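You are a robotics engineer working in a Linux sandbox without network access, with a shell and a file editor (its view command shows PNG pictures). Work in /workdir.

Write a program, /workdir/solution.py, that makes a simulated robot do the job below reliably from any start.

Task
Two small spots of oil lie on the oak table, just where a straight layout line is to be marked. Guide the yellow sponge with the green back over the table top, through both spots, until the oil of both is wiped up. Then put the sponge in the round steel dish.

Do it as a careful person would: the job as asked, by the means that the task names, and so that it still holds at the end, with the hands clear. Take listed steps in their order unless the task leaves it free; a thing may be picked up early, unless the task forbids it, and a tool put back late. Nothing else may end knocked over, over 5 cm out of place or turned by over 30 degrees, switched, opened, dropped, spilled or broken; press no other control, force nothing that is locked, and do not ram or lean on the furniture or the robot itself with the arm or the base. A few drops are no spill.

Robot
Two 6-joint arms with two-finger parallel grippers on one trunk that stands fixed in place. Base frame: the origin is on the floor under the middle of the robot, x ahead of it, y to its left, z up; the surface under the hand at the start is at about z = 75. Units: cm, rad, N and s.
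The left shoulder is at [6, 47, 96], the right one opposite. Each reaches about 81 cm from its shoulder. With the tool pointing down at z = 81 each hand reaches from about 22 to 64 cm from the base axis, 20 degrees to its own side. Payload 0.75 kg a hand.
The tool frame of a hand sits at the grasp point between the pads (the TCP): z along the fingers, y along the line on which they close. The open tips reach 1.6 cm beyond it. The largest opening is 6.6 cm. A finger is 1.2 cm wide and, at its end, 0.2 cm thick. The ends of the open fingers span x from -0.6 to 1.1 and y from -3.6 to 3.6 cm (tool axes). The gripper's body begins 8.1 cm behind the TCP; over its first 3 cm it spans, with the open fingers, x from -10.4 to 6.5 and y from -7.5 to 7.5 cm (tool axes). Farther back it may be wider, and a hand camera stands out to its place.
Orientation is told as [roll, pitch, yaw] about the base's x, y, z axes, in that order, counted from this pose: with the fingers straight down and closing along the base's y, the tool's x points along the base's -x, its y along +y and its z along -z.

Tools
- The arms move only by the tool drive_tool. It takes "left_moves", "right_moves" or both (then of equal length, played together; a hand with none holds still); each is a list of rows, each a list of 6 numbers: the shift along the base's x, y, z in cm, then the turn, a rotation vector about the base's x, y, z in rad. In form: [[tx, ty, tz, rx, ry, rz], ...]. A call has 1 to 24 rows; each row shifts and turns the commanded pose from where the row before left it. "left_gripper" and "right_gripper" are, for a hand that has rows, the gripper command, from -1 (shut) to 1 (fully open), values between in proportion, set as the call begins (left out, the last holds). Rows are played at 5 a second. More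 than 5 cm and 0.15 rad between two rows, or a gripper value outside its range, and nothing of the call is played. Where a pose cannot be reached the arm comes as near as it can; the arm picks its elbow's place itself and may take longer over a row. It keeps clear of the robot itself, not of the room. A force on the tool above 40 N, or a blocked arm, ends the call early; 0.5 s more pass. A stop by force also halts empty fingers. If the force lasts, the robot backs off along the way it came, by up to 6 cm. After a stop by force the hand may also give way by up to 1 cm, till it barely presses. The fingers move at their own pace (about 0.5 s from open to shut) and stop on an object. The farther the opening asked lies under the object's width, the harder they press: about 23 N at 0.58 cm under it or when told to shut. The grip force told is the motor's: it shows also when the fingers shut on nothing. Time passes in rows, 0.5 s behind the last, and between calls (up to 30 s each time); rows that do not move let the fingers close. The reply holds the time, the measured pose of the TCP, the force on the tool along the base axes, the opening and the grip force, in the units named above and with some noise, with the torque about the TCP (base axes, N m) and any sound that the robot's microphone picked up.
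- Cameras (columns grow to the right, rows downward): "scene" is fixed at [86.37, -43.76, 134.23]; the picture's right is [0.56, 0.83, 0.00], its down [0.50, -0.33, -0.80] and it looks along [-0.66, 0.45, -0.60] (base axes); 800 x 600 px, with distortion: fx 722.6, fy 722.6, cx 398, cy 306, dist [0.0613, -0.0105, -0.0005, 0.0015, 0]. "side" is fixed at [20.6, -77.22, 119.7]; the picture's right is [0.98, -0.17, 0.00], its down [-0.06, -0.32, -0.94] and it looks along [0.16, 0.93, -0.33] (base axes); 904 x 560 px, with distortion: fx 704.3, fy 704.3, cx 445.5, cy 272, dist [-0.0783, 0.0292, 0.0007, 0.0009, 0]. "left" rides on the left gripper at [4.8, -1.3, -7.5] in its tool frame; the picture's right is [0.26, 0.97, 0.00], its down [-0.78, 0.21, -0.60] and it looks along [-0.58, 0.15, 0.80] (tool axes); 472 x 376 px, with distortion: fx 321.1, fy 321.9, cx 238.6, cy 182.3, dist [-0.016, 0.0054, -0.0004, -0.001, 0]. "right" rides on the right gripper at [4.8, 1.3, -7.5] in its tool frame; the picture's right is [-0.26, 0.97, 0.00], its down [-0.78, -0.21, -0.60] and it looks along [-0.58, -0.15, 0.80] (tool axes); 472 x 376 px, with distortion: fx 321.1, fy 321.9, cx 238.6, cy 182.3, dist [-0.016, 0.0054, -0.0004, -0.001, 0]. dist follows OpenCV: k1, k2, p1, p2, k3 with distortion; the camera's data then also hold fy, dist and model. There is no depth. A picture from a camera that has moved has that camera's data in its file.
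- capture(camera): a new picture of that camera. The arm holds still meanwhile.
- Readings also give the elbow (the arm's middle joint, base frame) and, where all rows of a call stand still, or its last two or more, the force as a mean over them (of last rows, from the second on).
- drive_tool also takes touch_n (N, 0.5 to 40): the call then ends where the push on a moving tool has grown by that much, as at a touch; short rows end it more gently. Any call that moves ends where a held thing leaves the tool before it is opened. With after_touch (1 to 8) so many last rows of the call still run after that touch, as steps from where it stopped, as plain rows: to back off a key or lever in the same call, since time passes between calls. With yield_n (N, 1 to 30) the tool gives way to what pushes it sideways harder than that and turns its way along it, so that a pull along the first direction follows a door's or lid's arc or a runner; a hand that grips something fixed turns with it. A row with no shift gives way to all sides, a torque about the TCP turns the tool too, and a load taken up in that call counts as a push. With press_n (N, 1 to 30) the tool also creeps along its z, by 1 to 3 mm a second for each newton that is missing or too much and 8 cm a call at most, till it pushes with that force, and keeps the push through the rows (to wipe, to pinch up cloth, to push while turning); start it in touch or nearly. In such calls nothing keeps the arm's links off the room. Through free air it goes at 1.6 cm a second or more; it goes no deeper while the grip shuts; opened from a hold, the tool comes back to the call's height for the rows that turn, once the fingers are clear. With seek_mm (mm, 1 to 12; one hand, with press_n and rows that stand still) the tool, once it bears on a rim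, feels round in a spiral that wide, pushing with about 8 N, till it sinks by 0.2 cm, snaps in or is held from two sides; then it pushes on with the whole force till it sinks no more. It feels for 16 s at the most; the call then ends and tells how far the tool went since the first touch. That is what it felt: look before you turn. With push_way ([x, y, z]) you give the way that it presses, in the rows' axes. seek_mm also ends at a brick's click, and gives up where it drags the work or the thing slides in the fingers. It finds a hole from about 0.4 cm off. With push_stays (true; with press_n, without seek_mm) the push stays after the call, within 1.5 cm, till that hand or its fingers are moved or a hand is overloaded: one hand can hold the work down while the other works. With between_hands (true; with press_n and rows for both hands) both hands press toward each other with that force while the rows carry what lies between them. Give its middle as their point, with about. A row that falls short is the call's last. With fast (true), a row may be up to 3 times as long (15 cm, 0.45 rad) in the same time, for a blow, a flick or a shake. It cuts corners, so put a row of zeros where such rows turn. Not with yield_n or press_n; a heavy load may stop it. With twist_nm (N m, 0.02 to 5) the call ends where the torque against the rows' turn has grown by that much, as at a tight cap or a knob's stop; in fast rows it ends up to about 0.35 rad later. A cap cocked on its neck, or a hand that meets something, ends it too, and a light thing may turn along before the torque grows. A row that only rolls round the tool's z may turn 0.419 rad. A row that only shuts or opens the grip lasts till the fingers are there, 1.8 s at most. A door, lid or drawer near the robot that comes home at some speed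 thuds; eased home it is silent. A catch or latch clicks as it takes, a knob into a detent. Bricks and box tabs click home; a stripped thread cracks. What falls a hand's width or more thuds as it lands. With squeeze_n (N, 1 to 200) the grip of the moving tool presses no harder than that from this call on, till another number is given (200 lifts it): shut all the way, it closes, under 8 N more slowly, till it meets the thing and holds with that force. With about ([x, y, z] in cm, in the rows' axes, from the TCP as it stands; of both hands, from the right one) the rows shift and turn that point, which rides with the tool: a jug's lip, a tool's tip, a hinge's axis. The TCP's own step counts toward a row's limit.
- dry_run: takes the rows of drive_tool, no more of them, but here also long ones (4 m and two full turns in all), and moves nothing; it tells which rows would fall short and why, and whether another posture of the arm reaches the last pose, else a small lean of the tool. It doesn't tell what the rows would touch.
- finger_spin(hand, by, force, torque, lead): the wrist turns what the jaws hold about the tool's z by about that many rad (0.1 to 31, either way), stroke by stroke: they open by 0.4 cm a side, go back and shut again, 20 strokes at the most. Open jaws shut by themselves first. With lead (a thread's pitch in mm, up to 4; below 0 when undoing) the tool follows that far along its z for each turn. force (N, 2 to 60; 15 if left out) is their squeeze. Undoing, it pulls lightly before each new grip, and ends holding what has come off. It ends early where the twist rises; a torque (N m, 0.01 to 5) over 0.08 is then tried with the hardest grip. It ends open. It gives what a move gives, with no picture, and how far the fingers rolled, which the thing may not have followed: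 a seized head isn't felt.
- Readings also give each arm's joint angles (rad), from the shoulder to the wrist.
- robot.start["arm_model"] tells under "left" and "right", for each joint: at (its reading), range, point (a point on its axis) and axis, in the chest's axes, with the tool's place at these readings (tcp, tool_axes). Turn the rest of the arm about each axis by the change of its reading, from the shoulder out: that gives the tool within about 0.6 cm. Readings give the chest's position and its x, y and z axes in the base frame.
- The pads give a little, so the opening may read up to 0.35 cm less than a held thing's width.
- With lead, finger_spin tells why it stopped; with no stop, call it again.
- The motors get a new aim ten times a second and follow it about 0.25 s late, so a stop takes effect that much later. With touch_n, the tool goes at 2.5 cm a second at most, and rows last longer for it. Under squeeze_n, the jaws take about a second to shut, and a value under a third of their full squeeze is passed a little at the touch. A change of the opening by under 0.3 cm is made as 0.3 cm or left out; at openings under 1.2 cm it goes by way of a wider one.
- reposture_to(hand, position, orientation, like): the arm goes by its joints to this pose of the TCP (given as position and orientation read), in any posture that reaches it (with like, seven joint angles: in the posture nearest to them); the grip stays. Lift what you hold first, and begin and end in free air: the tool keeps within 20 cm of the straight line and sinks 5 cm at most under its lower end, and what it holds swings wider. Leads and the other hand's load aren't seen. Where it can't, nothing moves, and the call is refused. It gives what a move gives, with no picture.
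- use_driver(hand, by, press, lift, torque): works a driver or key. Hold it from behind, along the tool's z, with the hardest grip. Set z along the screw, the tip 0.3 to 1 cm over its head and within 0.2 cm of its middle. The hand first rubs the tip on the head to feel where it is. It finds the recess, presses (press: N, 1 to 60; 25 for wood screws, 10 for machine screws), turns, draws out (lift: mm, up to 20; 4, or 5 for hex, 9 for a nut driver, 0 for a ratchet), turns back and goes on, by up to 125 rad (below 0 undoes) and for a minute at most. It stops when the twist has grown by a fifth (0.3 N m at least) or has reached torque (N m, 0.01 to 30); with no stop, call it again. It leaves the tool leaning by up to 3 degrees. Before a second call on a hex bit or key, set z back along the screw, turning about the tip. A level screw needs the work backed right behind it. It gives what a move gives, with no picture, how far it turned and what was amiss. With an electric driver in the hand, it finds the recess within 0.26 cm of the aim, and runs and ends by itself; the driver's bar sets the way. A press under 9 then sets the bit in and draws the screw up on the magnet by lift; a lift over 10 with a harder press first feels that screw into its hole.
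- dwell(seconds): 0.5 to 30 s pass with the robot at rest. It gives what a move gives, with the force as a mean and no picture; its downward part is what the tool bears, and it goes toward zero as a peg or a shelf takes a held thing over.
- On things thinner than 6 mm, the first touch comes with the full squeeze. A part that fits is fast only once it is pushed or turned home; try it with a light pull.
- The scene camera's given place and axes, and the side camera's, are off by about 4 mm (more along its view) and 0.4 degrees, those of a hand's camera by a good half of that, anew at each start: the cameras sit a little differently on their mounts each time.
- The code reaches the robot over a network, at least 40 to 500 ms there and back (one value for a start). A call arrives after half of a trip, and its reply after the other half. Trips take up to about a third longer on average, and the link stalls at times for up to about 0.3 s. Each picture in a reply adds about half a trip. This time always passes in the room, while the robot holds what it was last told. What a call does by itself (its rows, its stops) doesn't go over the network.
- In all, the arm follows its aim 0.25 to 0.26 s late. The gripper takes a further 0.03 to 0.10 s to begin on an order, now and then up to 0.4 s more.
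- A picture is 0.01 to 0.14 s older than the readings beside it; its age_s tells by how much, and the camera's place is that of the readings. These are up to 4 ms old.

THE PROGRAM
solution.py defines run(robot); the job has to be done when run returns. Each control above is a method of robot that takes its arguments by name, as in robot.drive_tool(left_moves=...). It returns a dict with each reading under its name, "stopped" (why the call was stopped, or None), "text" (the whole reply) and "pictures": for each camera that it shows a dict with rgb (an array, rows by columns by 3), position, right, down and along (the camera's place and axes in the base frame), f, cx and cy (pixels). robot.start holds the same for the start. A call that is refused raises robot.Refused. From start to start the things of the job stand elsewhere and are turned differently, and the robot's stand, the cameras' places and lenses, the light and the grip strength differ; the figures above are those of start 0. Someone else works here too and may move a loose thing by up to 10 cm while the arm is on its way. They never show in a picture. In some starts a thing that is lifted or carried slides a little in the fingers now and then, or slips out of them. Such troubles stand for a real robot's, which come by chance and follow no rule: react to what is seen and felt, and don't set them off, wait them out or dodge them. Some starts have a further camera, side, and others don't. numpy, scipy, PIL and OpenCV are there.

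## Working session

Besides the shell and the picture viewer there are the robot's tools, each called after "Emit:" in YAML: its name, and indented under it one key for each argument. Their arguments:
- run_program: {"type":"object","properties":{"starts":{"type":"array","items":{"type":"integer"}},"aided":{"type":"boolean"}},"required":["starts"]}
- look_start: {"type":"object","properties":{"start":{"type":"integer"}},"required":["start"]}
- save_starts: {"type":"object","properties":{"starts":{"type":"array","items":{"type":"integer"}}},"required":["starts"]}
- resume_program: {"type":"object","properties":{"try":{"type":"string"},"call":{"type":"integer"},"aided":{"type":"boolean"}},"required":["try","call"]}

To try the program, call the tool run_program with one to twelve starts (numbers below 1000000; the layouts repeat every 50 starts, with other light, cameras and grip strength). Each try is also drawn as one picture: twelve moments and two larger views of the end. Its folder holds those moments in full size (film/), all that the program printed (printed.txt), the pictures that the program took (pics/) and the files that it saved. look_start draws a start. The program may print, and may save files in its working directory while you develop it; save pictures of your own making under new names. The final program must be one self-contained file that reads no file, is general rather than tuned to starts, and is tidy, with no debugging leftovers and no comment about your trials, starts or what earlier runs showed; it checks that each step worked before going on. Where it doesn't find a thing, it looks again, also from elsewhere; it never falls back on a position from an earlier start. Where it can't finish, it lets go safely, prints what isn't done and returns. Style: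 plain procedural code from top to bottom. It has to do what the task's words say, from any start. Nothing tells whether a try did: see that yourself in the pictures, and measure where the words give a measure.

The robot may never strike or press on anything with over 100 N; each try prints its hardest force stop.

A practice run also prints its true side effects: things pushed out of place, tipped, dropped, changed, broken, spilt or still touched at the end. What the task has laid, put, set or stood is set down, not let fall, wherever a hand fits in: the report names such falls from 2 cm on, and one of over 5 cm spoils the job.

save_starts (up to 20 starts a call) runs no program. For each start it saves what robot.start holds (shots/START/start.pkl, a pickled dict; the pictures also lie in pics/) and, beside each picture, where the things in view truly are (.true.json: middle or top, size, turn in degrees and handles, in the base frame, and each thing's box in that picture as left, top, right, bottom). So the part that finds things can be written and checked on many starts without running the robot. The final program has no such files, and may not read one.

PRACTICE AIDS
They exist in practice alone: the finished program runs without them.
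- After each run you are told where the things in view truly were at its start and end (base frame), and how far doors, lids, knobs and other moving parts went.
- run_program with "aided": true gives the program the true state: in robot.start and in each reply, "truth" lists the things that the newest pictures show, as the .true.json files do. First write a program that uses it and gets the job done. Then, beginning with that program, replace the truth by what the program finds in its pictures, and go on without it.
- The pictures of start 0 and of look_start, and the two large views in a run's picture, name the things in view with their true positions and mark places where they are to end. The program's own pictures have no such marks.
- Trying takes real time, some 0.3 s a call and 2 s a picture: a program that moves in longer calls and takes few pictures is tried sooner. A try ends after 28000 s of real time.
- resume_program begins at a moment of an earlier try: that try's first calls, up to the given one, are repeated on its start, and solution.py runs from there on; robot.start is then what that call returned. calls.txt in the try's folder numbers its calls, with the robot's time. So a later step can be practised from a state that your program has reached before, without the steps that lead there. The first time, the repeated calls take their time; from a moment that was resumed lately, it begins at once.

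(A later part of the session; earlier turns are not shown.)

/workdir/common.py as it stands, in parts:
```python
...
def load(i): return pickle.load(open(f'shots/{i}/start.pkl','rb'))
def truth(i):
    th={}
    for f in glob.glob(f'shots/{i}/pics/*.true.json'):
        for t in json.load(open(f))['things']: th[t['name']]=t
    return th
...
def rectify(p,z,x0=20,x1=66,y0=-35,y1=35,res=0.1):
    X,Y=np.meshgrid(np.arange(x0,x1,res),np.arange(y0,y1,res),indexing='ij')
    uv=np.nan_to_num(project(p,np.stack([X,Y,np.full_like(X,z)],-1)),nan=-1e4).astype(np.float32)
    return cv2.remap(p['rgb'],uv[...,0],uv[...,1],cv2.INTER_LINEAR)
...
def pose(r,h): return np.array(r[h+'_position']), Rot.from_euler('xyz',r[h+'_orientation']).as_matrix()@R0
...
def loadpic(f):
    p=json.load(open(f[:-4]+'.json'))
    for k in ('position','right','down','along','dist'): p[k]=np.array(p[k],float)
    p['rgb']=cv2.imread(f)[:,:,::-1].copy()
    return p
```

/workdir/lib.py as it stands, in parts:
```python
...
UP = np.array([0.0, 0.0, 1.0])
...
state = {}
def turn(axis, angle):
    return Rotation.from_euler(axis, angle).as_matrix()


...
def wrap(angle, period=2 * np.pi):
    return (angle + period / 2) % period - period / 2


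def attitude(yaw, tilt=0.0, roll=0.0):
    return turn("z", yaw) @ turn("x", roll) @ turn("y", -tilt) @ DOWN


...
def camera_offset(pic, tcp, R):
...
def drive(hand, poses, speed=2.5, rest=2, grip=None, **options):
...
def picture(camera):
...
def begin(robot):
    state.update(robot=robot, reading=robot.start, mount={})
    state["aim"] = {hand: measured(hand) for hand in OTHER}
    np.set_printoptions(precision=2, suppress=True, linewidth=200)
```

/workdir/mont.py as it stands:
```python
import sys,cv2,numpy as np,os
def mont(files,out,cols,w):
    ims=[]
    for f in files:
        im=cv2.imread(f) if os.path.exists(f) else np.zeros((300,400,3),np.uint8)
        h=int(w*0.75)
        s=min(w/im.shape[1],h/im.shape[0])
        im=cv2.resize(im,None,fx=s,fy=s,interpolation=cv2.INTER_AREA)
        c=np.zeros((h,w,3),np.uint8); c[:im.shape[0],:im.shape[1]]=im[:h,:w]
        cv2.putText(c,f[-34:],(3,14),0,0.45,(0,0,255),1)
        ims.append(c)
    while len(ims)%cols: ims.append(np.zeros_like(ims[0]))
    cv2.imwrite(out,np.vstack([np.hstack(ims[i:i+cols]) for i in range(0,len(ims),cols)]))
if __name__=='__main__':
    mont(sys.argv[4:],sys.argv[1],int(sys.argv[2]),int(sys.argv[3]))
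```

View /workdir/view/a.png

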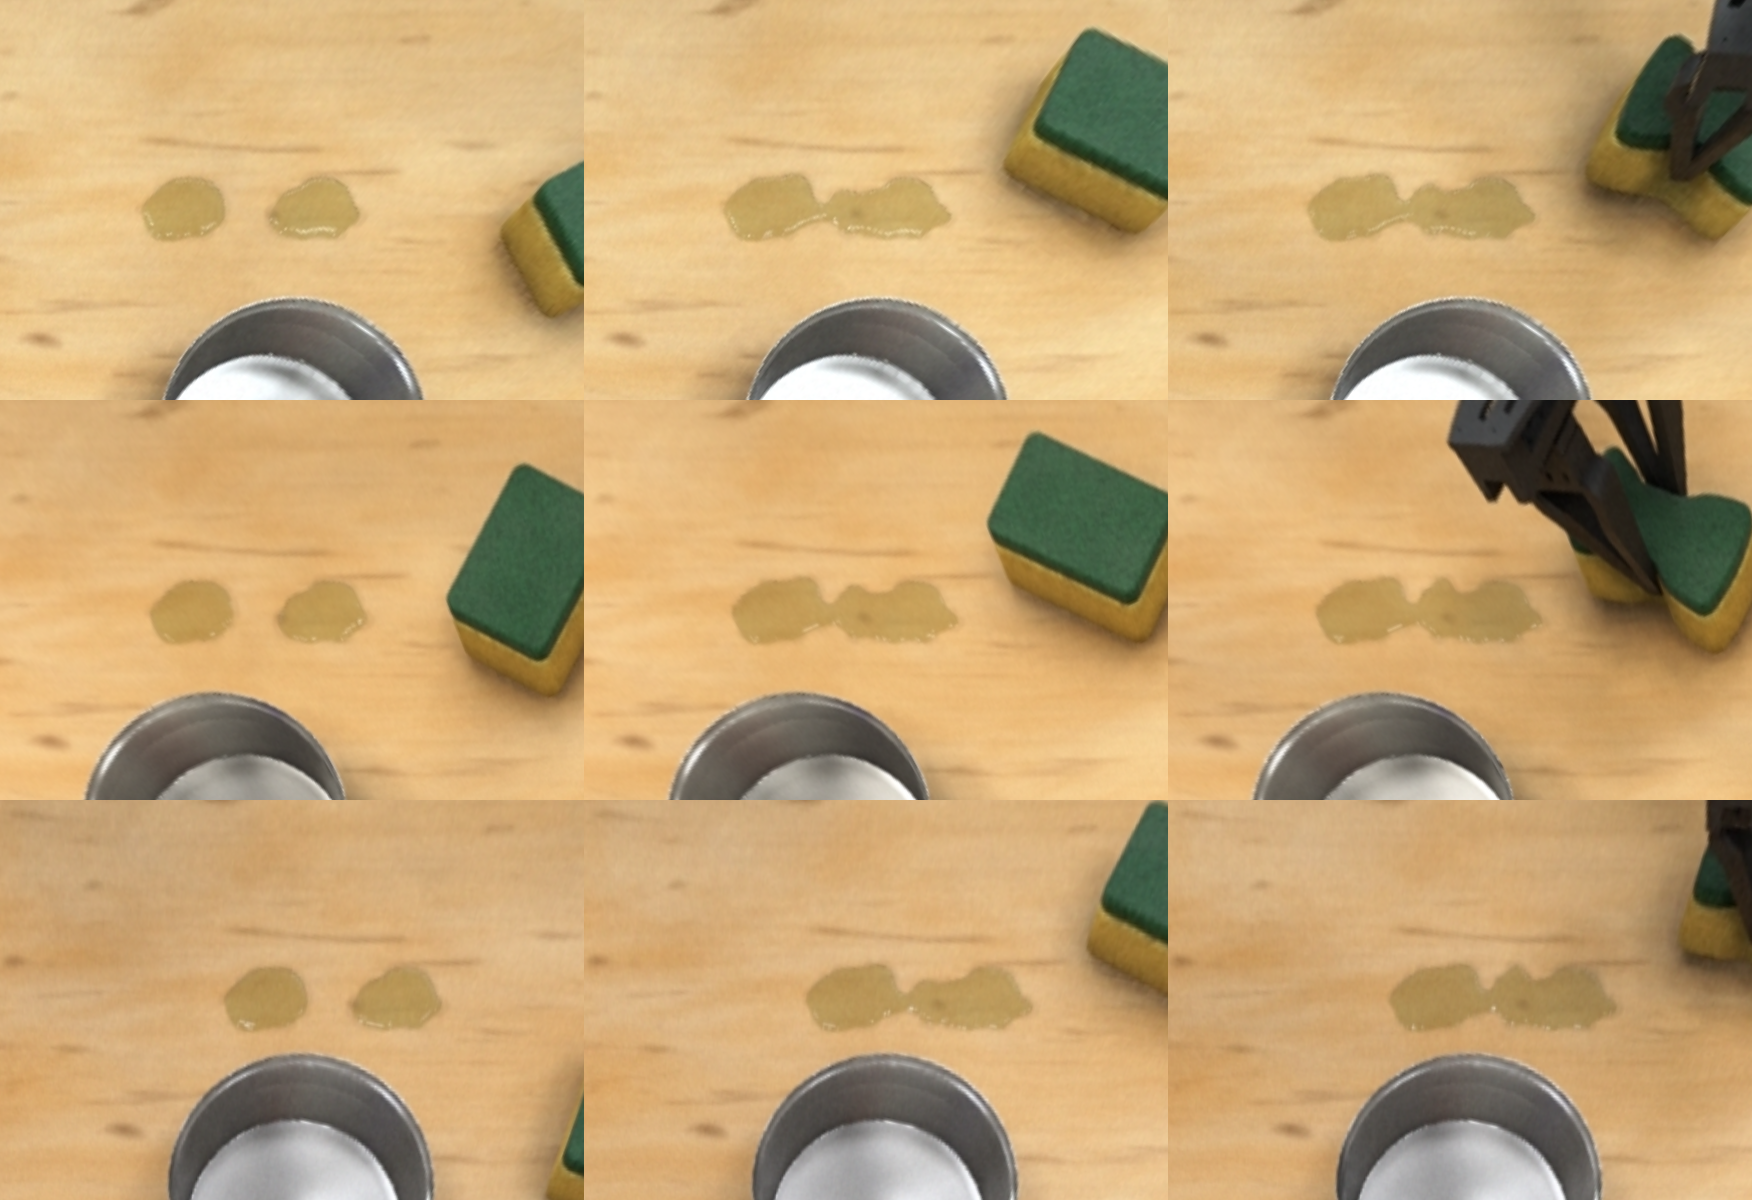

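View /workdir/runs/006_start13/film.png

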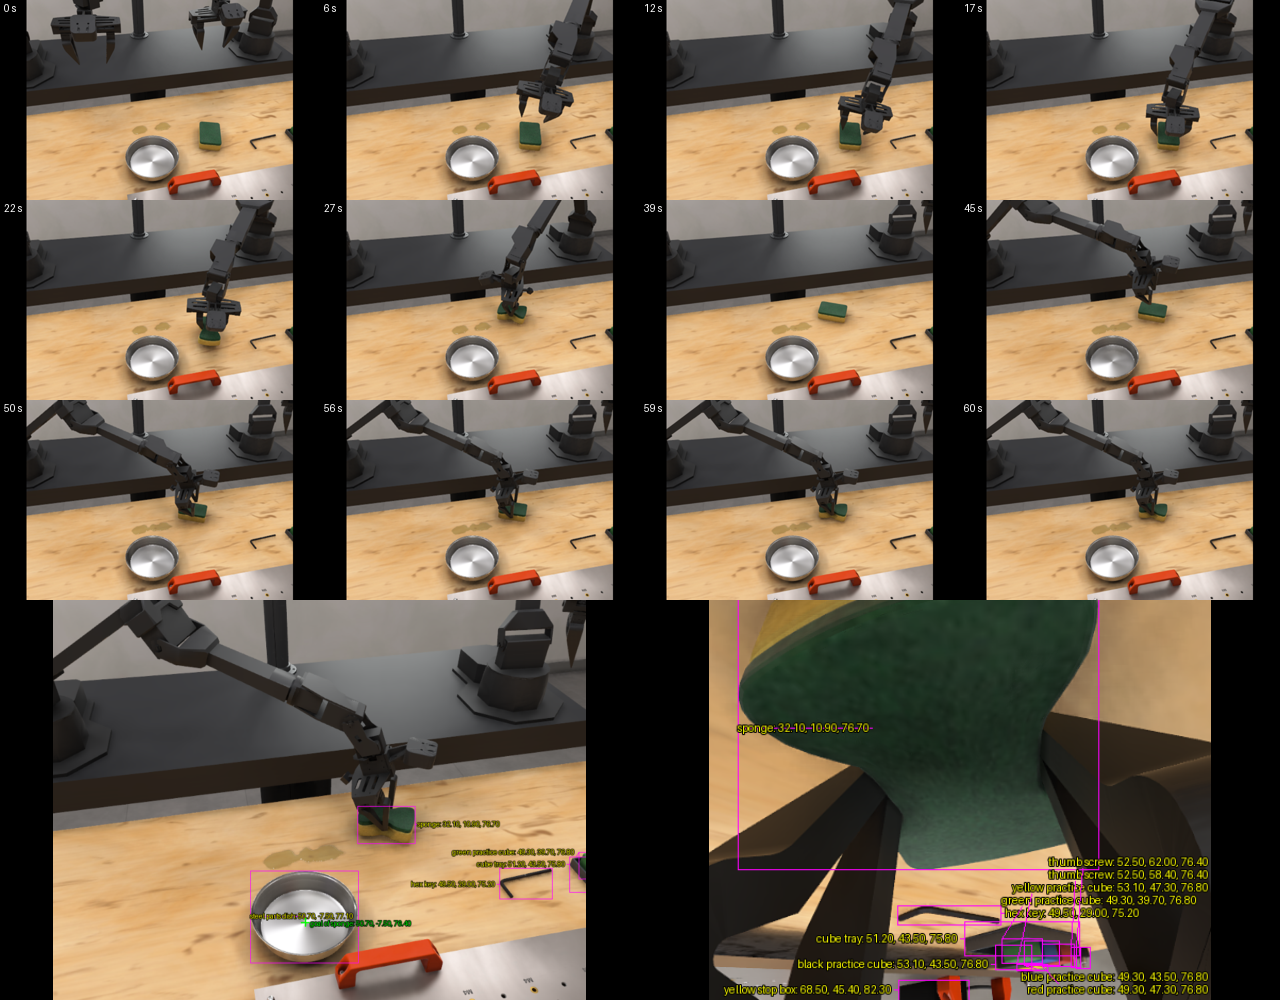

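```bash
cd /workdir && tail -n 8 runs/006_start0/calls.txt; head -1 runs/006_start0/printed.txt; tail -n 8 runs/006_start0/printed.txt | cut -c1-220; cat explib.py | head -40; cat vis.py | head -30
```

```text
27 47.6 s drive_tool
28 47.9 s capture
29 52.8 s drive_tool
30 53.0 s capture
31 55.4 s drive_tool
32 55.7 s capture
33 56.1 s capture
34 56.5 s capture
[38.39 10.22 78.2   2.06 -0.   -0.  ] 0.3090288853236698 [array([ 36.52, -13.95]), array([36.51, -6.19])] [52.45 -9.96]
   right t 45.0 p [31.2   6.36 81.99] err [-0.1  -0.38 -0.04] rerr [0.2 0.1 0.3] F [-2.6, -7.7, 4.6] w 6.59 0.0
   sight [32.4   6.06 78.58] [61.8  2.3  1.1] misfit 0.29 428 tips [ 0.03 -2.24  2.45] [0.05 4.23 1.14] [([32.9, 5.5, 76.6], 78.2)]
   right t 47.6 p [31.65  6.56 80.54] err [-0.27 -0.16  0.18] rerr [0.4 0.1 0.5] F [-1.7, -0.7, 5.4] w 6.59 0.1
   sight [32.4   6.03 78.59] [61.7  2.3  1.1] misfit 0.33 482 tips [ 0.45 -2.56  0.96] [ 0.42  3.92 -0.29] [([32.9, 5.5, 76.6], 78.2)]
   right t 52.8 p [33.04  5.8  78.29] err [-0.34 -0.04  0.15] rerr [0.6 0.1 0.3] F [2.4, 5.9, 5.7] w 6.59 0.1
   sight [32.93  5.72 78.67] [60.9  2.3  0.9] misfit 0.80 481 tips [ 0.42 -3.35 -2.01] [ 0.34  3.25 -1.97] [([33.3, 5.3, 76.6], 78.2)]
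   right t 55.4 p [33.08  5.81 78.27] err [-0.3  -0.03  0.13] rerr [0.7 0.  0.2] F [-6.1, -11.9, 4.1] w 3.79 7.6
[{'name': 'sponge', 'centre': [33.3, 5.3, 76.6], 'corners': [[38.0, 7.7, 75.4], [32.5, 10.5, 75.4], [28.6, 2.8, 75.4], [34.2, 0.0, 75.4]], 'top_z': 78.2}]
import numpy as np
from scipy.spatial.transform import Rotation as Rot
np.set_printoptions(precision=2,suppress=True,linewidth=200)
R0=np.diag([-1.,1,-1])
def pose(r,h): return np.array(r[h+'_position']), Rot.from_euler('xyz',r[h+'_orientation']).as_matrix()@R0
def ori(yaw,tilt=0): return Rot.from_euler('xyz',[0,-tilt,yaw]).as_matrix()@R0
S={}
def init(robot):
    S['robot']=robot; S['r']=robot.start
    for h in ('left','right'): S[h]=pose(robot.start,h)
def tr(name='sponge'):
    return [t for t in S['r']['truth'] if t['name']==name][0]
def show(h,tag=''):
    r=S['r']; p,R=pose(r,h)
    print(tag,h,'t',r['time'],'p',p,'err',p-S[h][0],'rerr',np.degrees(Rot.from_matrix(R@S[h][1].T).as_rotvec()),'F',r[h+'_wrist_force'],'w',r[h+'_grip_width'],r[h+'_gripper_force'],r['stopped'])
def move(h,p,R=None,step=2.5,settle=2,grip=None,tag='',**k):
    p0,Ra=S[h]; p=np.array(p,float)
    if R is None: R=Ra
    rv=Rot.from_matrix(R@Ra.T).as_rotvec()
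    n=int(max(1,np.ceil(np.linalg.norm(p-p0)/step),np.ceil(np.linalg.norm(rv)/0.12)))
    rows=[list((p-p0)/n)+list(rv/n)]*n+[[0]*6]*settle
    if grip is not None: k[h+'_gripper']=grip
    while rows:
        S['r']=r=S['robot'].drive_tool(**{h+'_moves':[[float(a) for a in x] for x in rows[:24]]},**k); rows=rows[24:]
        if r['stopped']: break
    S[h]=(p,R); show(h,tag)
    if r['stopped']: print(r['text'][:300]); S[h]=(pose(r,h)[0],R)
    return r
def dwell(h,t):
    S['r']=S['robot'].dwell(seconds=t); show(h,'dwell')
def cap(c):
    r=S['robot'].capture(camera=c)
    if 'truth' in r:
        S['r']['truth']=r['truth']; print('cap',c,[t for t in r['truth'] if t['name']=='sponge'])
    return r['pictures'][c]
def sponge():
    t=tr(); c=np.array(t['corners']); e=[c[1]-c[0],c[2]-c[1]]; e=max(e,key=lambda v:np.hypot(*v[:2]))
    return np.array(t['centre']),np.arctan2(e[1],e[0])
import cv2
from scipy.ndimage import map_coordinates
from scipy.optimize import least_squares
TABLE=75.
def project(p,P):
    P=np.asarray(P,float)-p['position']
    x=P@p['right'];y=P@p['down'];z=P@p['along']
    z=np.maximum(z,1e-3)
    x=x/z;y=y/z
    k1,k2,p1,p2,k3=p.get('dist',np.zeros(5))
    r2=x*x+y*y; g=1+r2*(k1+r2*(k2+r2*k3))
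    xd=x*g+2*p1*x*y+p2*(r2+2*x*x); yd=y*g+p1*(r2+2*y*y)+2*p2*x*y
    return np.stack([p['f']*xd+p['cx'],p.get('fy',p['f'])*yd+p['cy']],-1)
def rays(p,uv):
    K=np.array([[p['f'],0,p['cx']],[0,p.get('fy',p['f']),p['cy']],[0,0,1.]])
    n=cv2.undistortPoints(np.asarray(uv,float).reshape(-1,1,2),K,np.asarray(p['dist'],float)).reshape(-1,2)
    d=n[:,:1]*p['right']+n[:,1:]*p['down']+p['along']
    return d/np.linalg.norm(d,axis=1,keepdims=True)
def camera_offset(p,P,R):
    img=cv2.GaussianBlur(np.log(p['rgb'][:,:,0].astype(np.float32)+40),(0,0),0.8)
    pts=[];nr=[]
    for s in (-1,1):
        c=np.array([[1.11,4.0,0.2],[0.8,3.5,1.6],[0.8,3.3,1.6],[-0.19,3.3,1.6],[-0.53,3.37,0.2],[0.4,3.5,0.6]])*[1,s,1]
        u=project(p,P+c@R.T)
        for a,b in ((0,1),(2,3),(3,4)):
            pts.append(c[a]+(c[b]-c[a])*np.linspace(0.1,0.9,10)[:,None])
            n=np.array([u[b,1]-u[a,1],u[a,0]-u[b,0]]); n/=np.linalg.norm(n)
            nr+=[-n*np.sign(n@(u[5]-u[a]))]*10
    pts=np.vstack(pts); nr=np.array(nr); best=np.zeros(3)
    s=lambda u: map_coordinates(img,[u[...,1],u[...,0]],order=1,mode='nearest')
```

```bash
cd /workdir && cp lib.py solution.py && cat >> solution.py <<'E'


def run(robot):
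    begin(robot)
    state["mount"]["right"] = np.zeros(3)
    h = "right"
    p, R = state["aim"][h]
    z0 = p[2]
    yaw0 = np.radians(61)
    R2 = turn("z", -yaw0) @ R
    drive(h, [(p + 6 * UP, R)], speed=1)
    picture("scene"); print(state["truth"])
    a = np.array([36.3, 3.0, z0]); b = np.array([36.3, -22.0, z0])
    for k, dz in enumerate((0.2, -0.5, -1.0)):
        drive(h, [(a + 6 * UP, R2)], speed=2)
        drive(h, [(a + dz * UP, R2)], speed=0.6); picture(h); print(state["truth"])
        drive(h, [((a + b) / 2 + dz * UP, R2)], speed=0.8, rest=0); picture("scene"); print(state["truth"])
        drive(h, [(b + dz * UP, R2)], speed=0.8); picture(h); print(state["truth"])
        drive(h, [(b + 6 * UP, R2), (b + [-3, -5, 12], R2)], speed=1.5)
        picture("scene"); picture(h); print(state["truth"])
E
```

```text
(no output)
```

Emit:
resume_program:
  try: "006_start0"
  call: 31
  aided: true

```text
start 0: the program ran to its end; ended at 121 s after 32 calls; force stops 0; side effects: sponge is still touched; picture: runs/007_start0/film.png
truly, at the start (base frame, cm): sponge middle [37.9, 10.3, 76.6]; parts dish top [52.0, -10.0, 76.4], turned -90.0 degrees; hex key middle [49.5, 24.0, 75.2], turned -86.0 degrees; steel parts dish middle [52.0, -10.0, 77.1], turned -90.0 degrees; green practice cube middle [49.3, 34.7, 76.8], turned -88.0 degrees; blue practice cube middle [49.3, 38.5, 76.8], turned -90.0 degrees; cube tray middle [51.2, 38.5, 75.8], turned -90.0 degrees; black practice cube middle [53.1, 38.5, 76.8], turned -89.0 degrees; red practice cube middle [49.3, 42.3, 76.8], turned -92.0 degrees; yellow practice cube middle [53.1, 42.3, 76.8], turned -91.0 degrees
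truly, at the end (base frame, cm): sponge middle [33.8, -26.9, 88.3]; parts dish top [52.0, -10.0, 76.4], turned -90.0 degrees; steel parts dish middle [52.0, -10.0, 77.1], turned -90.0 degrees; red practice cube middle [49.3, 42.3, 76.8], turned -92.0 degrees; blue practice cube middle [49.3, 38.5, 76.8], turned -90.0 degrees; green practice cube middle [49.3, 34.7, 76.8], turned -88.0 degrees; yellow practice cube middle [53.1, 42.3, 76.8], turned -91.0 degrees; cube tray middle [51.2, 38.5, 75.8], turned -90.0 degrees; black practice cube middle [53.1, 38.5, 76.8], turned -89.0 degrees; thumb screw middle [52.5, 49.8, 76.4], turned -90.0 degrees; thumb screw middle [52.5, 53.4, 76.4], turned -90.0 degrees; thumb screw middle [52.5, 57.0, 76.4], turned -90.0 degrees; hex key middle [49.5, 24.0, 75.2], turned -86.0 degrees; yellow box stop release knob middle [68.5, 39.7, 87.4], turned to -0.0 degrees (shut 0.0, open 40.0); yellow stop box middle [68.5, 40.4, 82.3], turned -90.0 degrees
truly, parts that move: yellow box stop release knob turns from 0 (shut) to 40 (open) degrees: -0 at the start, -0 to -0 on the way, -0 at the end
], [29.2, -24.3, 87.0], [29.4, -30.6, 87.1]], 'top_z': 90.3}]
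   right t 82.1 p [36.61  2.66 83.82] err [ 0.31 -0.34 -0.47] rerr [-0.6 -0.1 -0.2] F [-9.9, -21.9, 0.8] w 3.81 6.3
   right t 85.5 p [36.62  3.14 78.23] err [0.32 0.14 0.44] rerr [-0.1 -0.4  0.1] F [2.7, 4.5, 6.9] w 3.82 6.9
[{'name': 'sponge', 'centre': [37.1, 2.7, 76.7], 'corners': [[41.5, -0.3, 75.5], [41.3, 5.9, 75.4], [32.7, 5.6, 75.3], [32.9, -0.6, 75.4]], 'top_z': 78.4}]
   right t 89.8 p [36.12 -8.76 77.68] err [-0.18  0.74 -0.11] rerr [-0.2 -0.2  0.6] F [7.1, 17.0, 0.3] w 3.86 7.8
[{'name': 'sponge', 'centre': [36.5, -9.0, 76.6], 'corners': [[40.9, -12.0, 77.9], [40.7, -5.8, 75.5], [32.1, -6.0, 75.4], [32.2, -12.2, 77.8]], 'top_z': 78.3}]
   right t 94.5 p [ 36.52 -21.43  77.66] err [ 0.22  0.57 -0.13] rerr [-0.3 -0.1  0.6] F [7.0, 13.0, -1.4] w 3.86 6.9
[{'name': 'sponge', 'centre': [36.8, -21.7, 76.6], 'corners': [[41.2, -24.6, 77.9], [41.0, -18.4, 75.5], [32.4, -18.6, 75.4], [32.5, -24.8, 77.8]], 'top_z': 78.3}]
   right t 98.3 p [ 33.58 -26.51  89.92] err [ 0.28  0.49 -0.37] rerr [-0.7  0.5  0.2] F [8.3, 9.6, -4.5] w 3.81 6.4
[{'name': 'sponge', 'centre': [33.8, -26.9, 88.3], 'corners': [[38.1, -29.9, 87.2], [37.9, -23.6, 87.0], [29.4, -23.9, 86.9], [29.6, -30.3, 87.0]], 'top_z': 90.2}]
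   right t 103.4 p [36.75  2.97 83.98] err [ 0.45 -0.03 -0.31] rerr [-0.7 -0.1 -0.2] F [-9.3, -22.2, 1.0] w 3.81 6.8
   right t 107.0 p [36.71  3.32 77.93] err [0.41 0.32 0.64] rerr [-0.  -0.5  0.2] F [0.6, 2.8, 8.0] w 3.86 7.5
[{'name': 'sponge', 'centre': [37.2, 2.8, 76.6], 'corners': [[41.6, -0.1, 75.4], [41.4, 6.0, 75.3], [32.7, 5.7, 75.3], [32.9, -0.5, 75.4]], 'top_z': 78.3}]
   right t 111.3 p [36.3  -8.26 77.58] err [0.   1.24 0.29] rerr [ 0.5 -0.7  0.6] F [5.8, 17.8, 3.6] w 3.84 7.8
[{'name': 'sponge', 'centre': [36.7, -8.5, 76.6], 'corners': [[41.1, -11.5, 77.8], [40.9, -5.2, 75.5], [32.3, -5.5, 75.4], [32.4, -11.7, 77.8]], 'top_z': 78.3}]
   right t 116.1 p [ 36.44 -21.03  77.53] err [0.14 0.97 0.24] rerr [ 0.3 -0.6  0.3] F [6.8, 14.5, 1.9] w 3.82 8.0
[{'name': 'sponge', 'centre': [36.7, -21.2, 76.6], 'corners': [[41.1, -24.2, 77.9], [41.0, -18.0, 75.5], [32.3, -18.2, 75.4], [32.4, -24.4, 77.8]], 'top_z': 78.3}]
   right t 119.8 p [ 33.58 -26.51  89.91] err [ 0.28  0.49 -0.38] rerr [-0.9  0.3 -0.1] F [7.4, 9.5, -5.3] w 3.78 7.6
[{'name': 'sponge', 'centre': [33.8, -26.9, 88.3], 'corners': [[38.1, -29.9, 87.2], [38.0, -23.6, 87.0], [29.5, -23.9, 86.9], [29.7, -30.2, 87.0]], 'top_z': 90.2}]
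```

```bash
cd /workdir && head -22 runs/007_start0/printed.txt | cut -c1-200; ls runs/007_start0/pics/*.png; cat > tmp1.py <<'E'
from common import *
import sys
fs=sorted(glob.glob(f'runs/{sys.argv[1]}/pics/*scene.png'))
ims=[rectify(loadpic(f),75,x0=24,x1=48,y0=-32,y1=12,res=0.08) for f in fs]
for im,f in zip(ims,fs): cv2.putText(im,os.path.basename(f),(5,15),0,0.5,(0,0,0))
while len(ims)%3: ims.append(ims[0]*0)
cv2.imwrite('view/a.png',np.vstack([np.hstack(ims[k:k+3]) for k in range(0,len(ims),3)])[:,:,::-1])
E
python3 tmp1.py 007_start0
```

```text
   right t 57.8 p [32.86  5.18 81.58] err [-0.22 -0.63 -2.71] rerr [-2.6  1.3  0.2] F [-1.2, -1.8, -9.2] w 3.76 6.8
[{'name': 'sponge', 'centre': [33.1, 4.6, 79.7], 'corners': [[37.8, 6.9, 78.3], [32.4, 9.9, 80.8], [28.3, 2.2, 78.6], [34.0, -0.7, 78.6]], 'top_z': 81.5}]
   right t 61.2 p [36.4   2.73 84.1 ] err [ 0.1  -0.27 -0.19] rerr [-0.7  0.1  0.2] F [-8.6, -20.8, 0.0] w 3.81 6.4
   right t 64.3 p [36.46  2.84 78.52] err [ 0.16 -0.16  0.03] rerr [-0.6 -0.1  0. ] F [-2.0, -4.3, 5.4] w 3.82 6.5
[{'name': 'sponge', 'centre': [36.9, 2.4, 76.8], 'corners': [[41.3, -0.7, 75.8], [41.1, 5.6, 75.6], [32.6, 5.4, 75.4], [32.7, -0.9, 75.5]], 'top_z': 78.7}]
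   right t 68.6 p [36.04 -9.23 77.86] err [-0.26  0.27 -0.63] rerr [-0.9  0.2  0.4] F [6.9, 16.0, -2.1] w 3.86 7.2
[{'name': 'sponge', 'centre': [36.4, -9.6, 76.6], 'corners': [[40.8, -12.5, 75.3], [40.6, -6.3, 75.5], [32.0, -6.5, 75.4], [32.1, -12.7, 77.9]], 'top_z': 78.3}]
   right t 73.4 p [ 36.25 -22.04  78.09] err [-0.05 -0.04 -0.4 ] rerr [-1.   0.6 -0. ] F [7.3, 11.0, -6.5] w 3.82 7.1
[{'name': 'sponge', 'centre': [36.5, -22.4, 76.7], 'corners': [[40.9, -25.4, 75.5], [40.7, -19.2, 75.4], [32.2, -19.3, 75.4], [32.3, -25.6, 75.4]], 'top_z': 78.4}]
   right t 76.9 p [ 33.37 -26.87  90.07] err [ 0.07  0.13 -0.22] rerr [-0.9  0.5  0.2] F [7.9, 7.6, -6.4] w 3.81 6.5
[{'name': 'sponge', 'centre': [33.5, -27.3, 88.4], 'corners': [[37.9, -30.3, 87.4], [37.7, -24.0, 87.2], [29.2, -24.3, 87.0], [29.4, -30.6, 87.1]], 'top_z': 90.3}]
   right t 82.1 p [36.61  2.66 83.82] err [ 0.31 -0.34 -0.47] rerr [-0.6 -0.1 -0.2] F [-9.9, -21.9, 0.8] w 3.81 6.3
   right t 85.5 p [36.62  3.14 78.23] err [0.32 0.14 0.44] rerr [-0.1 -0.4  0.1] F [2.7, 4.5, 6.9] w 3.82 6.9
[{'name': 'sponge', 'centre': [37.1, 2.7, 76.7], 'corners': [[41.5, -0.3, 75.5], [41.3, 5.9, 75.4], [32.7, 5.6, 75.3], [32.9, -0.6, 75.4]], 'top_z': 78.4}]
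   right t 89.8 p [36.12 -8.76 77.68] err [-0.18  0.74 -0.11] rerr [-0.2 -0.2  0.6] F [7.1, 17.0, 0.3] w 3.86 7.8
[{'name': 'sponge', 'centre': [36.5, -9.0, 76.6], 'corners': [[40.9, -12.0, 77.9], [40.7, -5.8, 75.5], [32.1, -6.0, 75.4], [32.2, -12.2, 77.8]], 'top_z': 78.3}]
   right t 94.5 p [ 36.52 -21.43  77.66] err [ 0.22  0.57 -0.13] rerr [-0.3 -0.1  0.6] F [7.0, 13.0, -1.4] w 3.86 6.9
[{'name': 'sponge', 'centre': [36.8, -21.7, 76.6], 'corners': [[41.2, -24.6, 77.9], [41.0, -18.4, 75.5], [32.4, -18.6, 75.4], [32.5, -24.8, 77.8]], 'top_z': 78.3}]
   right t 98.3 p [ 33.58 -26.51  89.92] err [ 0.28  0.49 -0.37] rerr [-0.7  0.5  0.2] F [8.3, 9.6, -4.5] w 3.81 6.4
[{'name': 'sponge', 'centre': [33.8, -26.9, 88.3], 'corners': [[38.1, -29.9, 87.2], [37.9, -23.6, 87.0], [29.4, -23.9, 86.9], [29.6, -30.3, 87.0]], 'top_z': 90.2}]
   right t 103.4 p [36.75  2.97 83.98] err [ 0.45 -0.03 -0.31] rerr [-0.7 -0.1 -0.2] F [-9.3, -22.2, 1.0] w 3.81 6.8
   right t 107.0 p [36.71  3.32 77.93] err [0.41 0.32 0.64] rerr [-0.  -0.5  0.2] F [0.6, 2.8, 8.0] w 3.86 7.5
runs/007_start0/pics/044_scene.png
runs/007_start0/pics/048_right.png
runs/007_start0/pics/050_scene.png
runs/007_start0/pics/052_right.png
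runs/007_start0/pics/055_scene.png
runs/007_start0/pics/056_right.png
runs/007_start0/pics/060_right.png
runs/007_start0/pics/062_scene.png
runs/007_start0/pics/064_right.png
runs/007_start0/pics/067_scene.png
runs/007_start0/pics/068_right.png
runs/007_start0/pics/072_right.png
runs/007_start0/pics/074_scene.png
runs/007_start0/pics/076_right.png
runs/007_start0/pics/079_scene.png
runs/007_start0/pics/080_right.png
```

View /workdir/view/a.png

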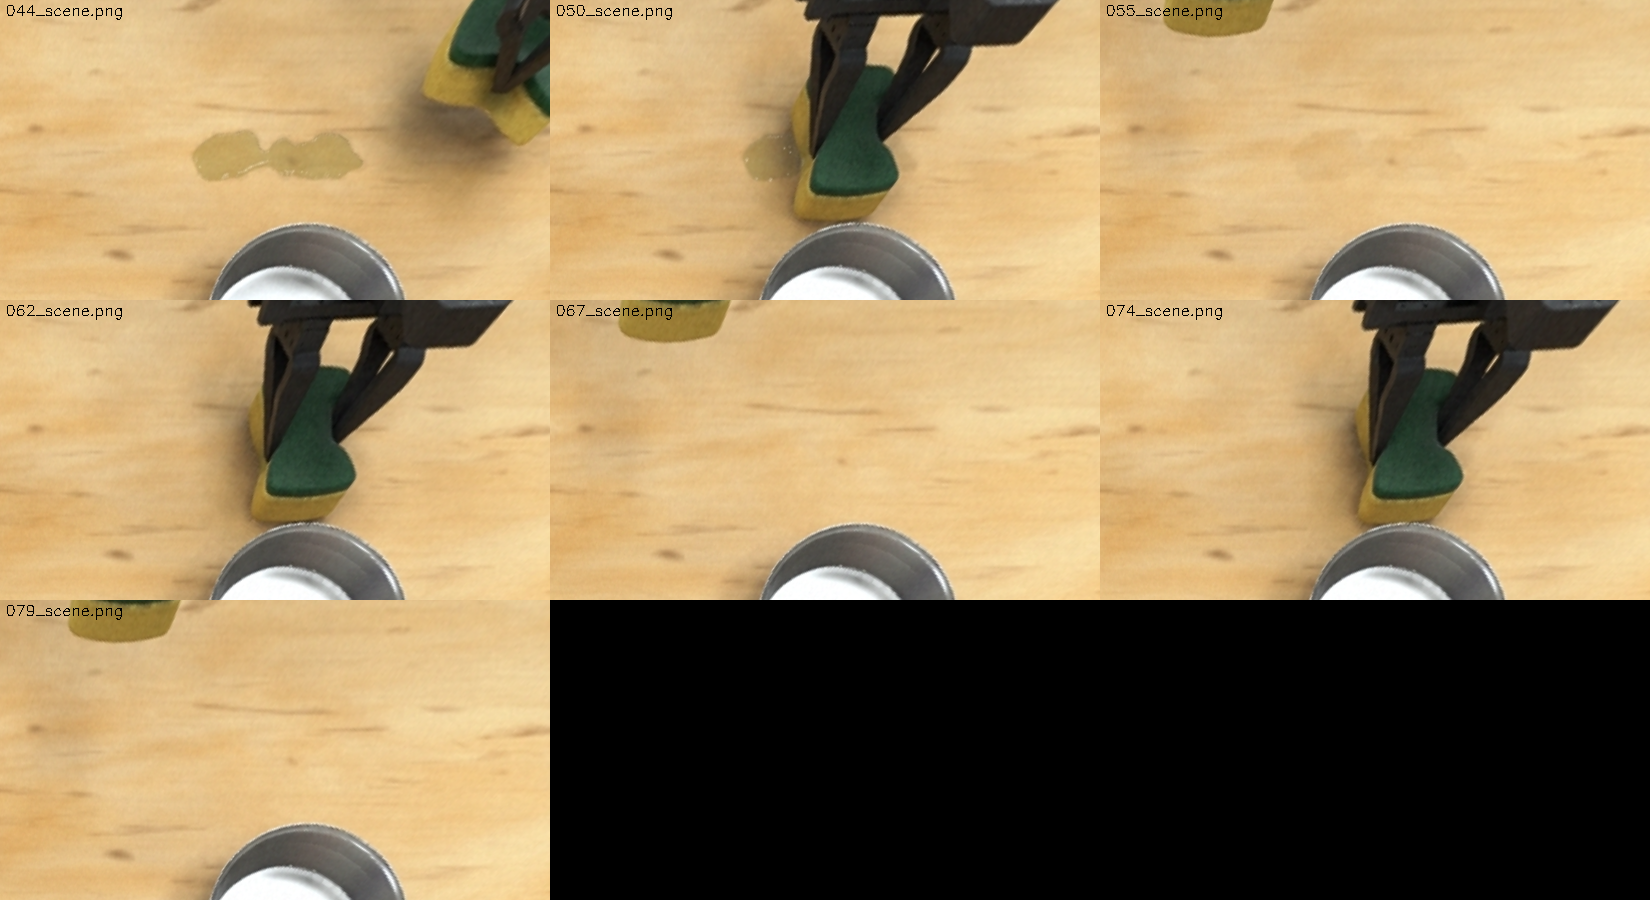

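```bash
cd /workdir && cat > tmp1.py <<'E'
from common import *
def L(f):
    im=rectify(loadpic(f),75,x0=26,x1=46,y0=-30,y1=10,res=0.08).astype(np.float32)
    return np.log(cv2.GaussianBlur(im,(0,0),2.5)+5)
r='runs/007_start0/pics/'
ref=L(r+'079_scene.png')
out=[]
for f in ['runs/006_start0/pics/000_scene.png',r+'044_scene.png',r+'055_scene.png',r+'067_scene.png']:
    d=L(f)-ref; d-=np.median(d,(0,1))
    out.append(np.hstack([np.clip(128+d*1200,0,255), np.repeat(np.clip(128+(d[...,2:]-d[...,:1])*2000,0,255),3,2)]))
    print(f, d[125:135,190:210].mean((0,1)), d[125:135,290:310].mean((0,1)))
cv2.imwrite('view/a.png',np.vstack(out)[:,:,::-1].astype(np.uint8))
E
python3 tmp1.py; python3 mont.py view/b.png 3 472 runs/007_start0/pics/{048,052,056,060,072,076}_right.png
```

```text
runs/006_start0/pics/000_scene.png [-0.178 -0.171 -0.331] [-0.189 -0.193 -0.367]
runs/007_start0/pics/044_scene.png [-0.137 -0.121 -0.249] [-0.191 -0.186 -0.334]
runs/007_start0/pics/055_scene.png [-0.032 -0.038 -0.041] [-0.023 -0.034 -0.039]
runs/007_start0/pics/067_scene.png [-0.005 -0.006 -0.001] [-0.004 -0.005 -0.006]
```

View /workdir/view/a.png

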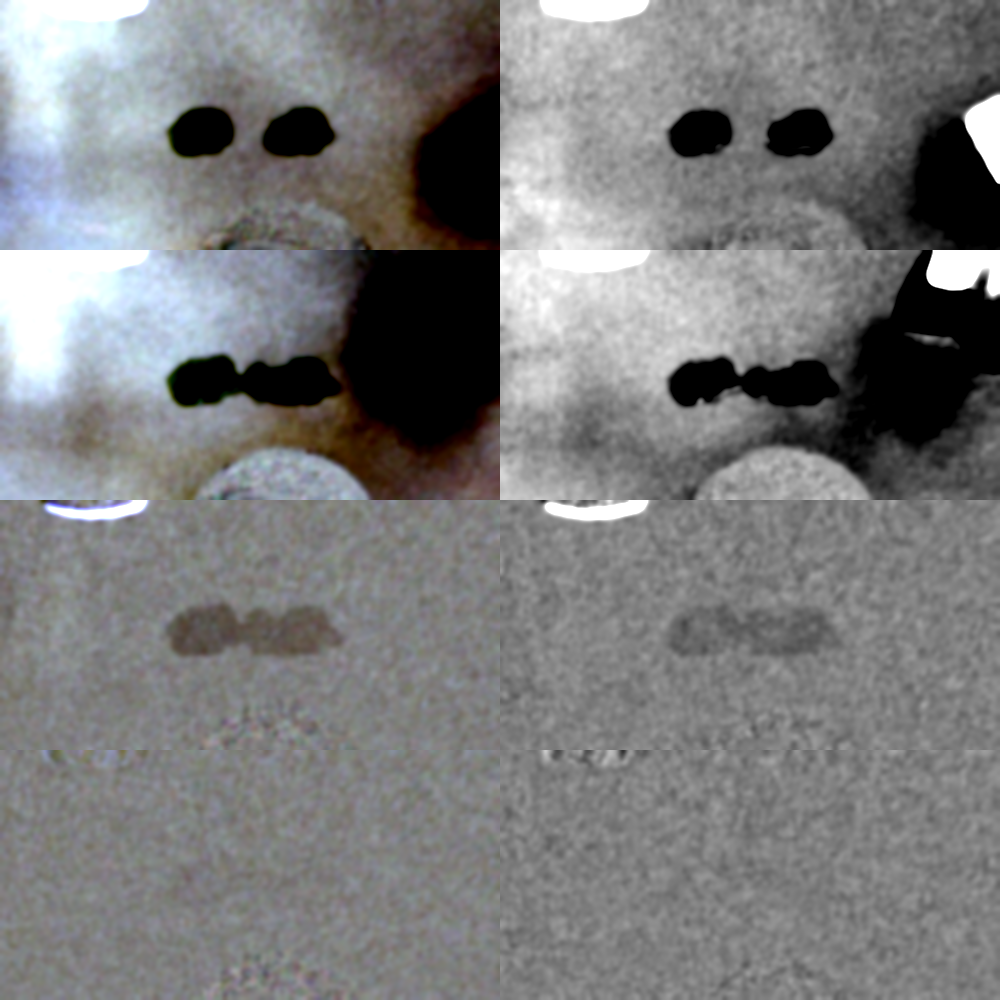

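View /workdir/view/b.png

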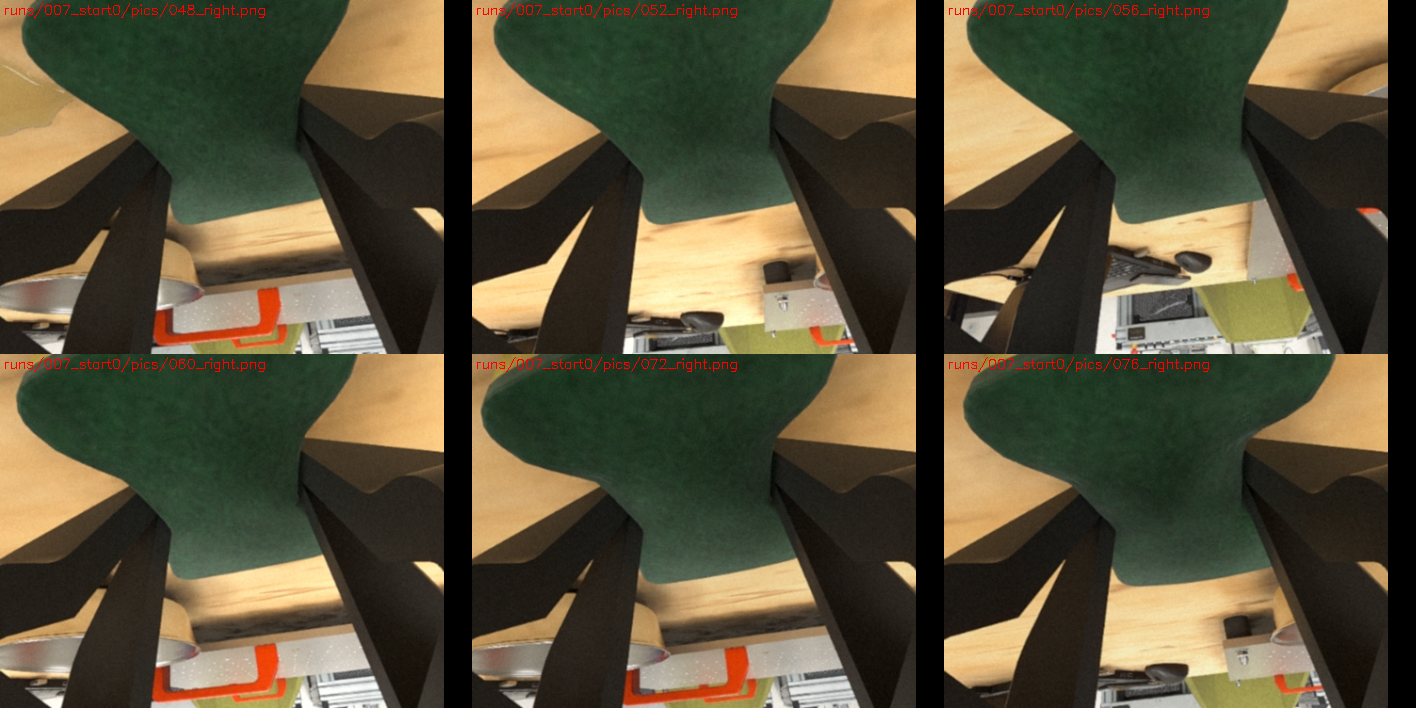

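```bash
cd /workdir && grep -h STOP runs/*/printed.txt | sort | uniq -c; cat > tmp1.py <<'E'
from common import *
import lib
s=load(0)
m=s['arm_model']['right']
print({k:np.round(v,2).tolist() for k,v in m.items() if k in('range','at','point')})
for i in range(40):
    s=load(i); th=truth(i)
    p=s['pictures']['scene']
    sc=[]
    for h in ('left','right'):
        o,c=lib.camera_offset(s['pictures'][h],*pose(s,h)); sc.append(round(float(c),2))
    sp=th['sponge']; c=np.array(sp['corners']); e=max([c[1]-c[0],c[2]-c[1]],key=lambda v:np.hypot(*v[:2])); a=np.arctan2(e[1],e[0])
    out=[]
    for h in ('left','right'):
        sh=np.array(s['arm_model'][h]['point'][1])+s['chest position']
        d=np.array(sp['centre'][:2])-sh[:2]; b=np.arctan2(d[1],d[0]); y=lib.wrap(a-b,np.pi)+b
        out.append([round(float(np.linalg.norm(np.r_[sp['centre'][:2],78]-20*lib.attitude(y,t)[:,2]-sh)),1) for t in (0,.35,.5)])
    print(i,np.round(p['position']).astype(int),'side' in s['pictures'],sc,sp['centre'][:2],out)
E
python3 tmp1.py
```

```text
      1 STOP stopped in row 1 (left hand): the held thing left the tool; the commanded pose is now the measured one
      1 STOP stopped in row 2 (left hand): the held thing left the tool; the commanded pose is now the measured one
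      1 STOP stopped in row 2 (right hand): the held thing left the tool; the commanded pose is now the measured one
{'at': [0.39, 0.2, 0.0, 1.5, 0.0, 1.45, 0.39], 'range': [[-3.05, 3.05], [-1.82, 1.22], [0.0, 0.0], [0.03, 3.11], [-3.05, 3.05], [-1.83, 2.2], [-3.05, 3.05]], 'point': [[6.0, -47.0, -4.81], [6.0, -47.0, 0.0], [6.0, -47.0, 0.0], [16.96, -42.49, 28.2], [35.3, -34.95, 25.59], [44.47, -31.17, 24.29], [44.35, -31.19, 13.82]]}
0 [ 86 -44 134] True [0.81, 0.74] [37.9, 10.3] [[48.7, 42.0, 39.4], [65.6, 62.0, 60.8]]
1 [ 95  14 141] True [0.69, 0.69] [38.5, 13.2] [[46.9, 41.1, 38.8], [68.5, 63.6, 61.7]]
2 [ 81  27 157] True [0.82, 0.77] [40.7, 22.3] [[42.7, 36.6, 34.4], [77.5, 73.7, 72.3]]
3 [ 91  -1 146] True [0.79, 0.73] [46.0, 11.7] [[53.4, 47.1, 44.7], [71.1, 67.8, 66.7]]
4 [ 79 -46 145] True [0.72, 0.88] [36.7, 1.9] [[54.6, 49.4, 47.4], [57.8, 56.4, 56.1]]
5 [113   9 179] True [0.87, 0.63] [43.9, 21.3] [[45.8, 40.4, 38.4], [78.1, 73.8, 72.2]]
6 [100   0 137] True [0.68, 0.65] [47.0, 3.1] [[60.1, 53.4, 50.7], [64.8, 63.0, 62.4]]
7 [133   6 149] True [0.84, 0.67] [45.0, 3.8] [[58.2, 51.7, 49.1], [64.1, 61.1, 60.2]]
8 [ 86  -1 146] True [0.69, 0.63] [32.9, 17.3] [[40.1, 33.3, 30.6], [69.7, 66.4, 65.3]]
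9 [ 92  23 132] True [0.69, 0.61] [35.8, 7.3] [[49.7, 43.6, 41.2], [62.0, 62.1, 62.4]]
10 [ 78  -5 158] True [0.72, 0.73] [40.9, 19.3] [[44.6, 38.8, 36.6], [75.0, 70.6, 69.0]]
11 [ -7 -41 152] True [0.71, 0.74] [34.5, 8.6] [[47.9, 41.4, 38.9], [62.5, 57.8, 56.1]]
12 [ 73  45 142] True [0.54, 0.78] [45.5, 4.6] [[58.0, 52.7, 50.7], [65.0, 62.1, 61.1]]
13 [ 96 -15 134] True [0.9, 0.7] [44.8, 12.2] [[52.2, 45.9, 43.5], [70.8, 69.4, 69.0]]
14 [ 95   6 138] True [0.77, 0.59] [32.7, 12.4] [[43.8, 42.1, 41.8], [65.2, 58.4, 55.7]]
15 [ 93  -6 143] True [0.81, 0.64] [44.5, 8.8] [[54.3, 48.2, 45.9], [67.8, 66.1, 65.6]]
16 [ 83 -44 144] True [0.76, 0.72] [46.9, 0.5] [[62.0, 56.6, 54.5], [62.7, 59.7, 58.7]]
17 [ 81 -53 137] True [0.85, 0.86] [42.1, 6.5] [[54.3, 53.3, 53.2], [64.6, 57.7, 55.0]]
18 [ 91 -36 139] True [0.79, 0.8] [51.4, 10.0] [[58.6, 55.8, 54.9], [72.9, 66.9, 64.5]]
19 [ 85 -54 134] True [0.78, 0.77] [41.4, 6.9] [[53.5, 48.2, 46.3], [64.5, 62.2, 61.5]]
20 [ 87  17 149] True [0.85, 0.75] [46.4, 16.9] [[50.4, 43.6, 40.9], [75.6, 74.3, 73.9]]
21 [ 91 -25 137] True [0.69, 0.73] [37.7, 7.1] [[51.0, 46.8, 45.3], [62.7, 56.3, 53.8]]
22 [ 94 -22 135] True [0.76, 0.71] [36.0, 15.8] [[43.3, 41.4, 41.0], [69.6, 64.6, 62.6]]
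23 [ 89  18 142] True [0.79, 0.71] [42.8, 6.9] [[54.5, 48.0, 45.4], [65.3, 65.0, 65.1]]
24 [114  -8 175] True [0.73, 0.66] [40.0, 13.6] [[47.7, 43.0, 41.3], [69.5, 63.7, 61.4]]
25 [ 84  39 145] True [0.61, 0.8] [42.5, 19.7] [[45.6, 41.1, 39.6], [76.1, 70.6, 68.5]]
26 [ 96  -6 139] True [0.84, 0.74] [41.5, 17.1] [[46.4, 41.2, 39.2], [73.3, 70.5, 69.5]]
27 [ -8 -44 149] True [0.73, 0.72] [38.8, 10.7] [[49.0, 44.5, 42.9], [66.4, 60.2, 57.8]]
28 [ 86  12 146] True [0.77, 0.67] [41.6, 7.8] [[53.0, 50.8, 50.2], [65.4, 60.0, 57.9]]
29 [ 75 -23 155] True [0.79, 0.73] [38.6, 3.8] [[54.2, 50.6, 49.3], [60.4, 56.7, 55.4]]
30 [ 90 -31 133] True [0.83, 0.67] [41.1, 4.2] [[55.4, 51.8, 50.6], [62.1, 55.6, 53.1]]
31 [104  -8 137] True [0.73, 0.79] [36.3, 12.0] [[46.3, 43.5, 42.6], [66.4, 59.5, 56.8]]
32 [ 72  28 157] True [0.53, 0.8] [45.4, 7.2] [[56.0, 54.8, 54.5], [67.0, 60.2, 57.5]]
33 [ 92  14 142] True [0.85, 0.69] [42.0, 10.1] [[51.6, 51.6, 51.9], [67.5, 60.8, 58.1]]
34 [ 84 -43 139] True [0.75, 0.72] [36.7, 17.1] [[42.9, 43.4, 43.9], [71.1, 64.6, 62.1]]
35 [ 79 -34 142] True [0.76, 0.78] [40.5, 15.0] [[47.1, 40.4, 37.8], [71.0, 68.1, 67.1]]
36 [ 89 -26 140] True [0.7, 0.75] [30.7, 9.2] [[45.2, 44.0, 43.8], [61.4, 57.0, 55.4]]
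37 [100  -7 132] True [0.87, 0.82] [32.2, 7.5] [[47.4, 46.4, 46.3], [60.5, 55.7, 53.9]]
38 [-12  42 147] True [0.75, 0.71] [33.4, 17.5] [[40.3, 33.6, 30.9], [70.1, 68.9, 68.6]]
39 [100  22 136] True [0.81, 0.81] [38.8, 7.3] [[51.5, 50.5, 50.3], [63.5, 57.7, 55.5]]
```

```bash
cd /workdir && python3 mont.py view/a.png 3 620 shots/{11,27,38}/pics/*scene.png
```

```text
(no output)
```

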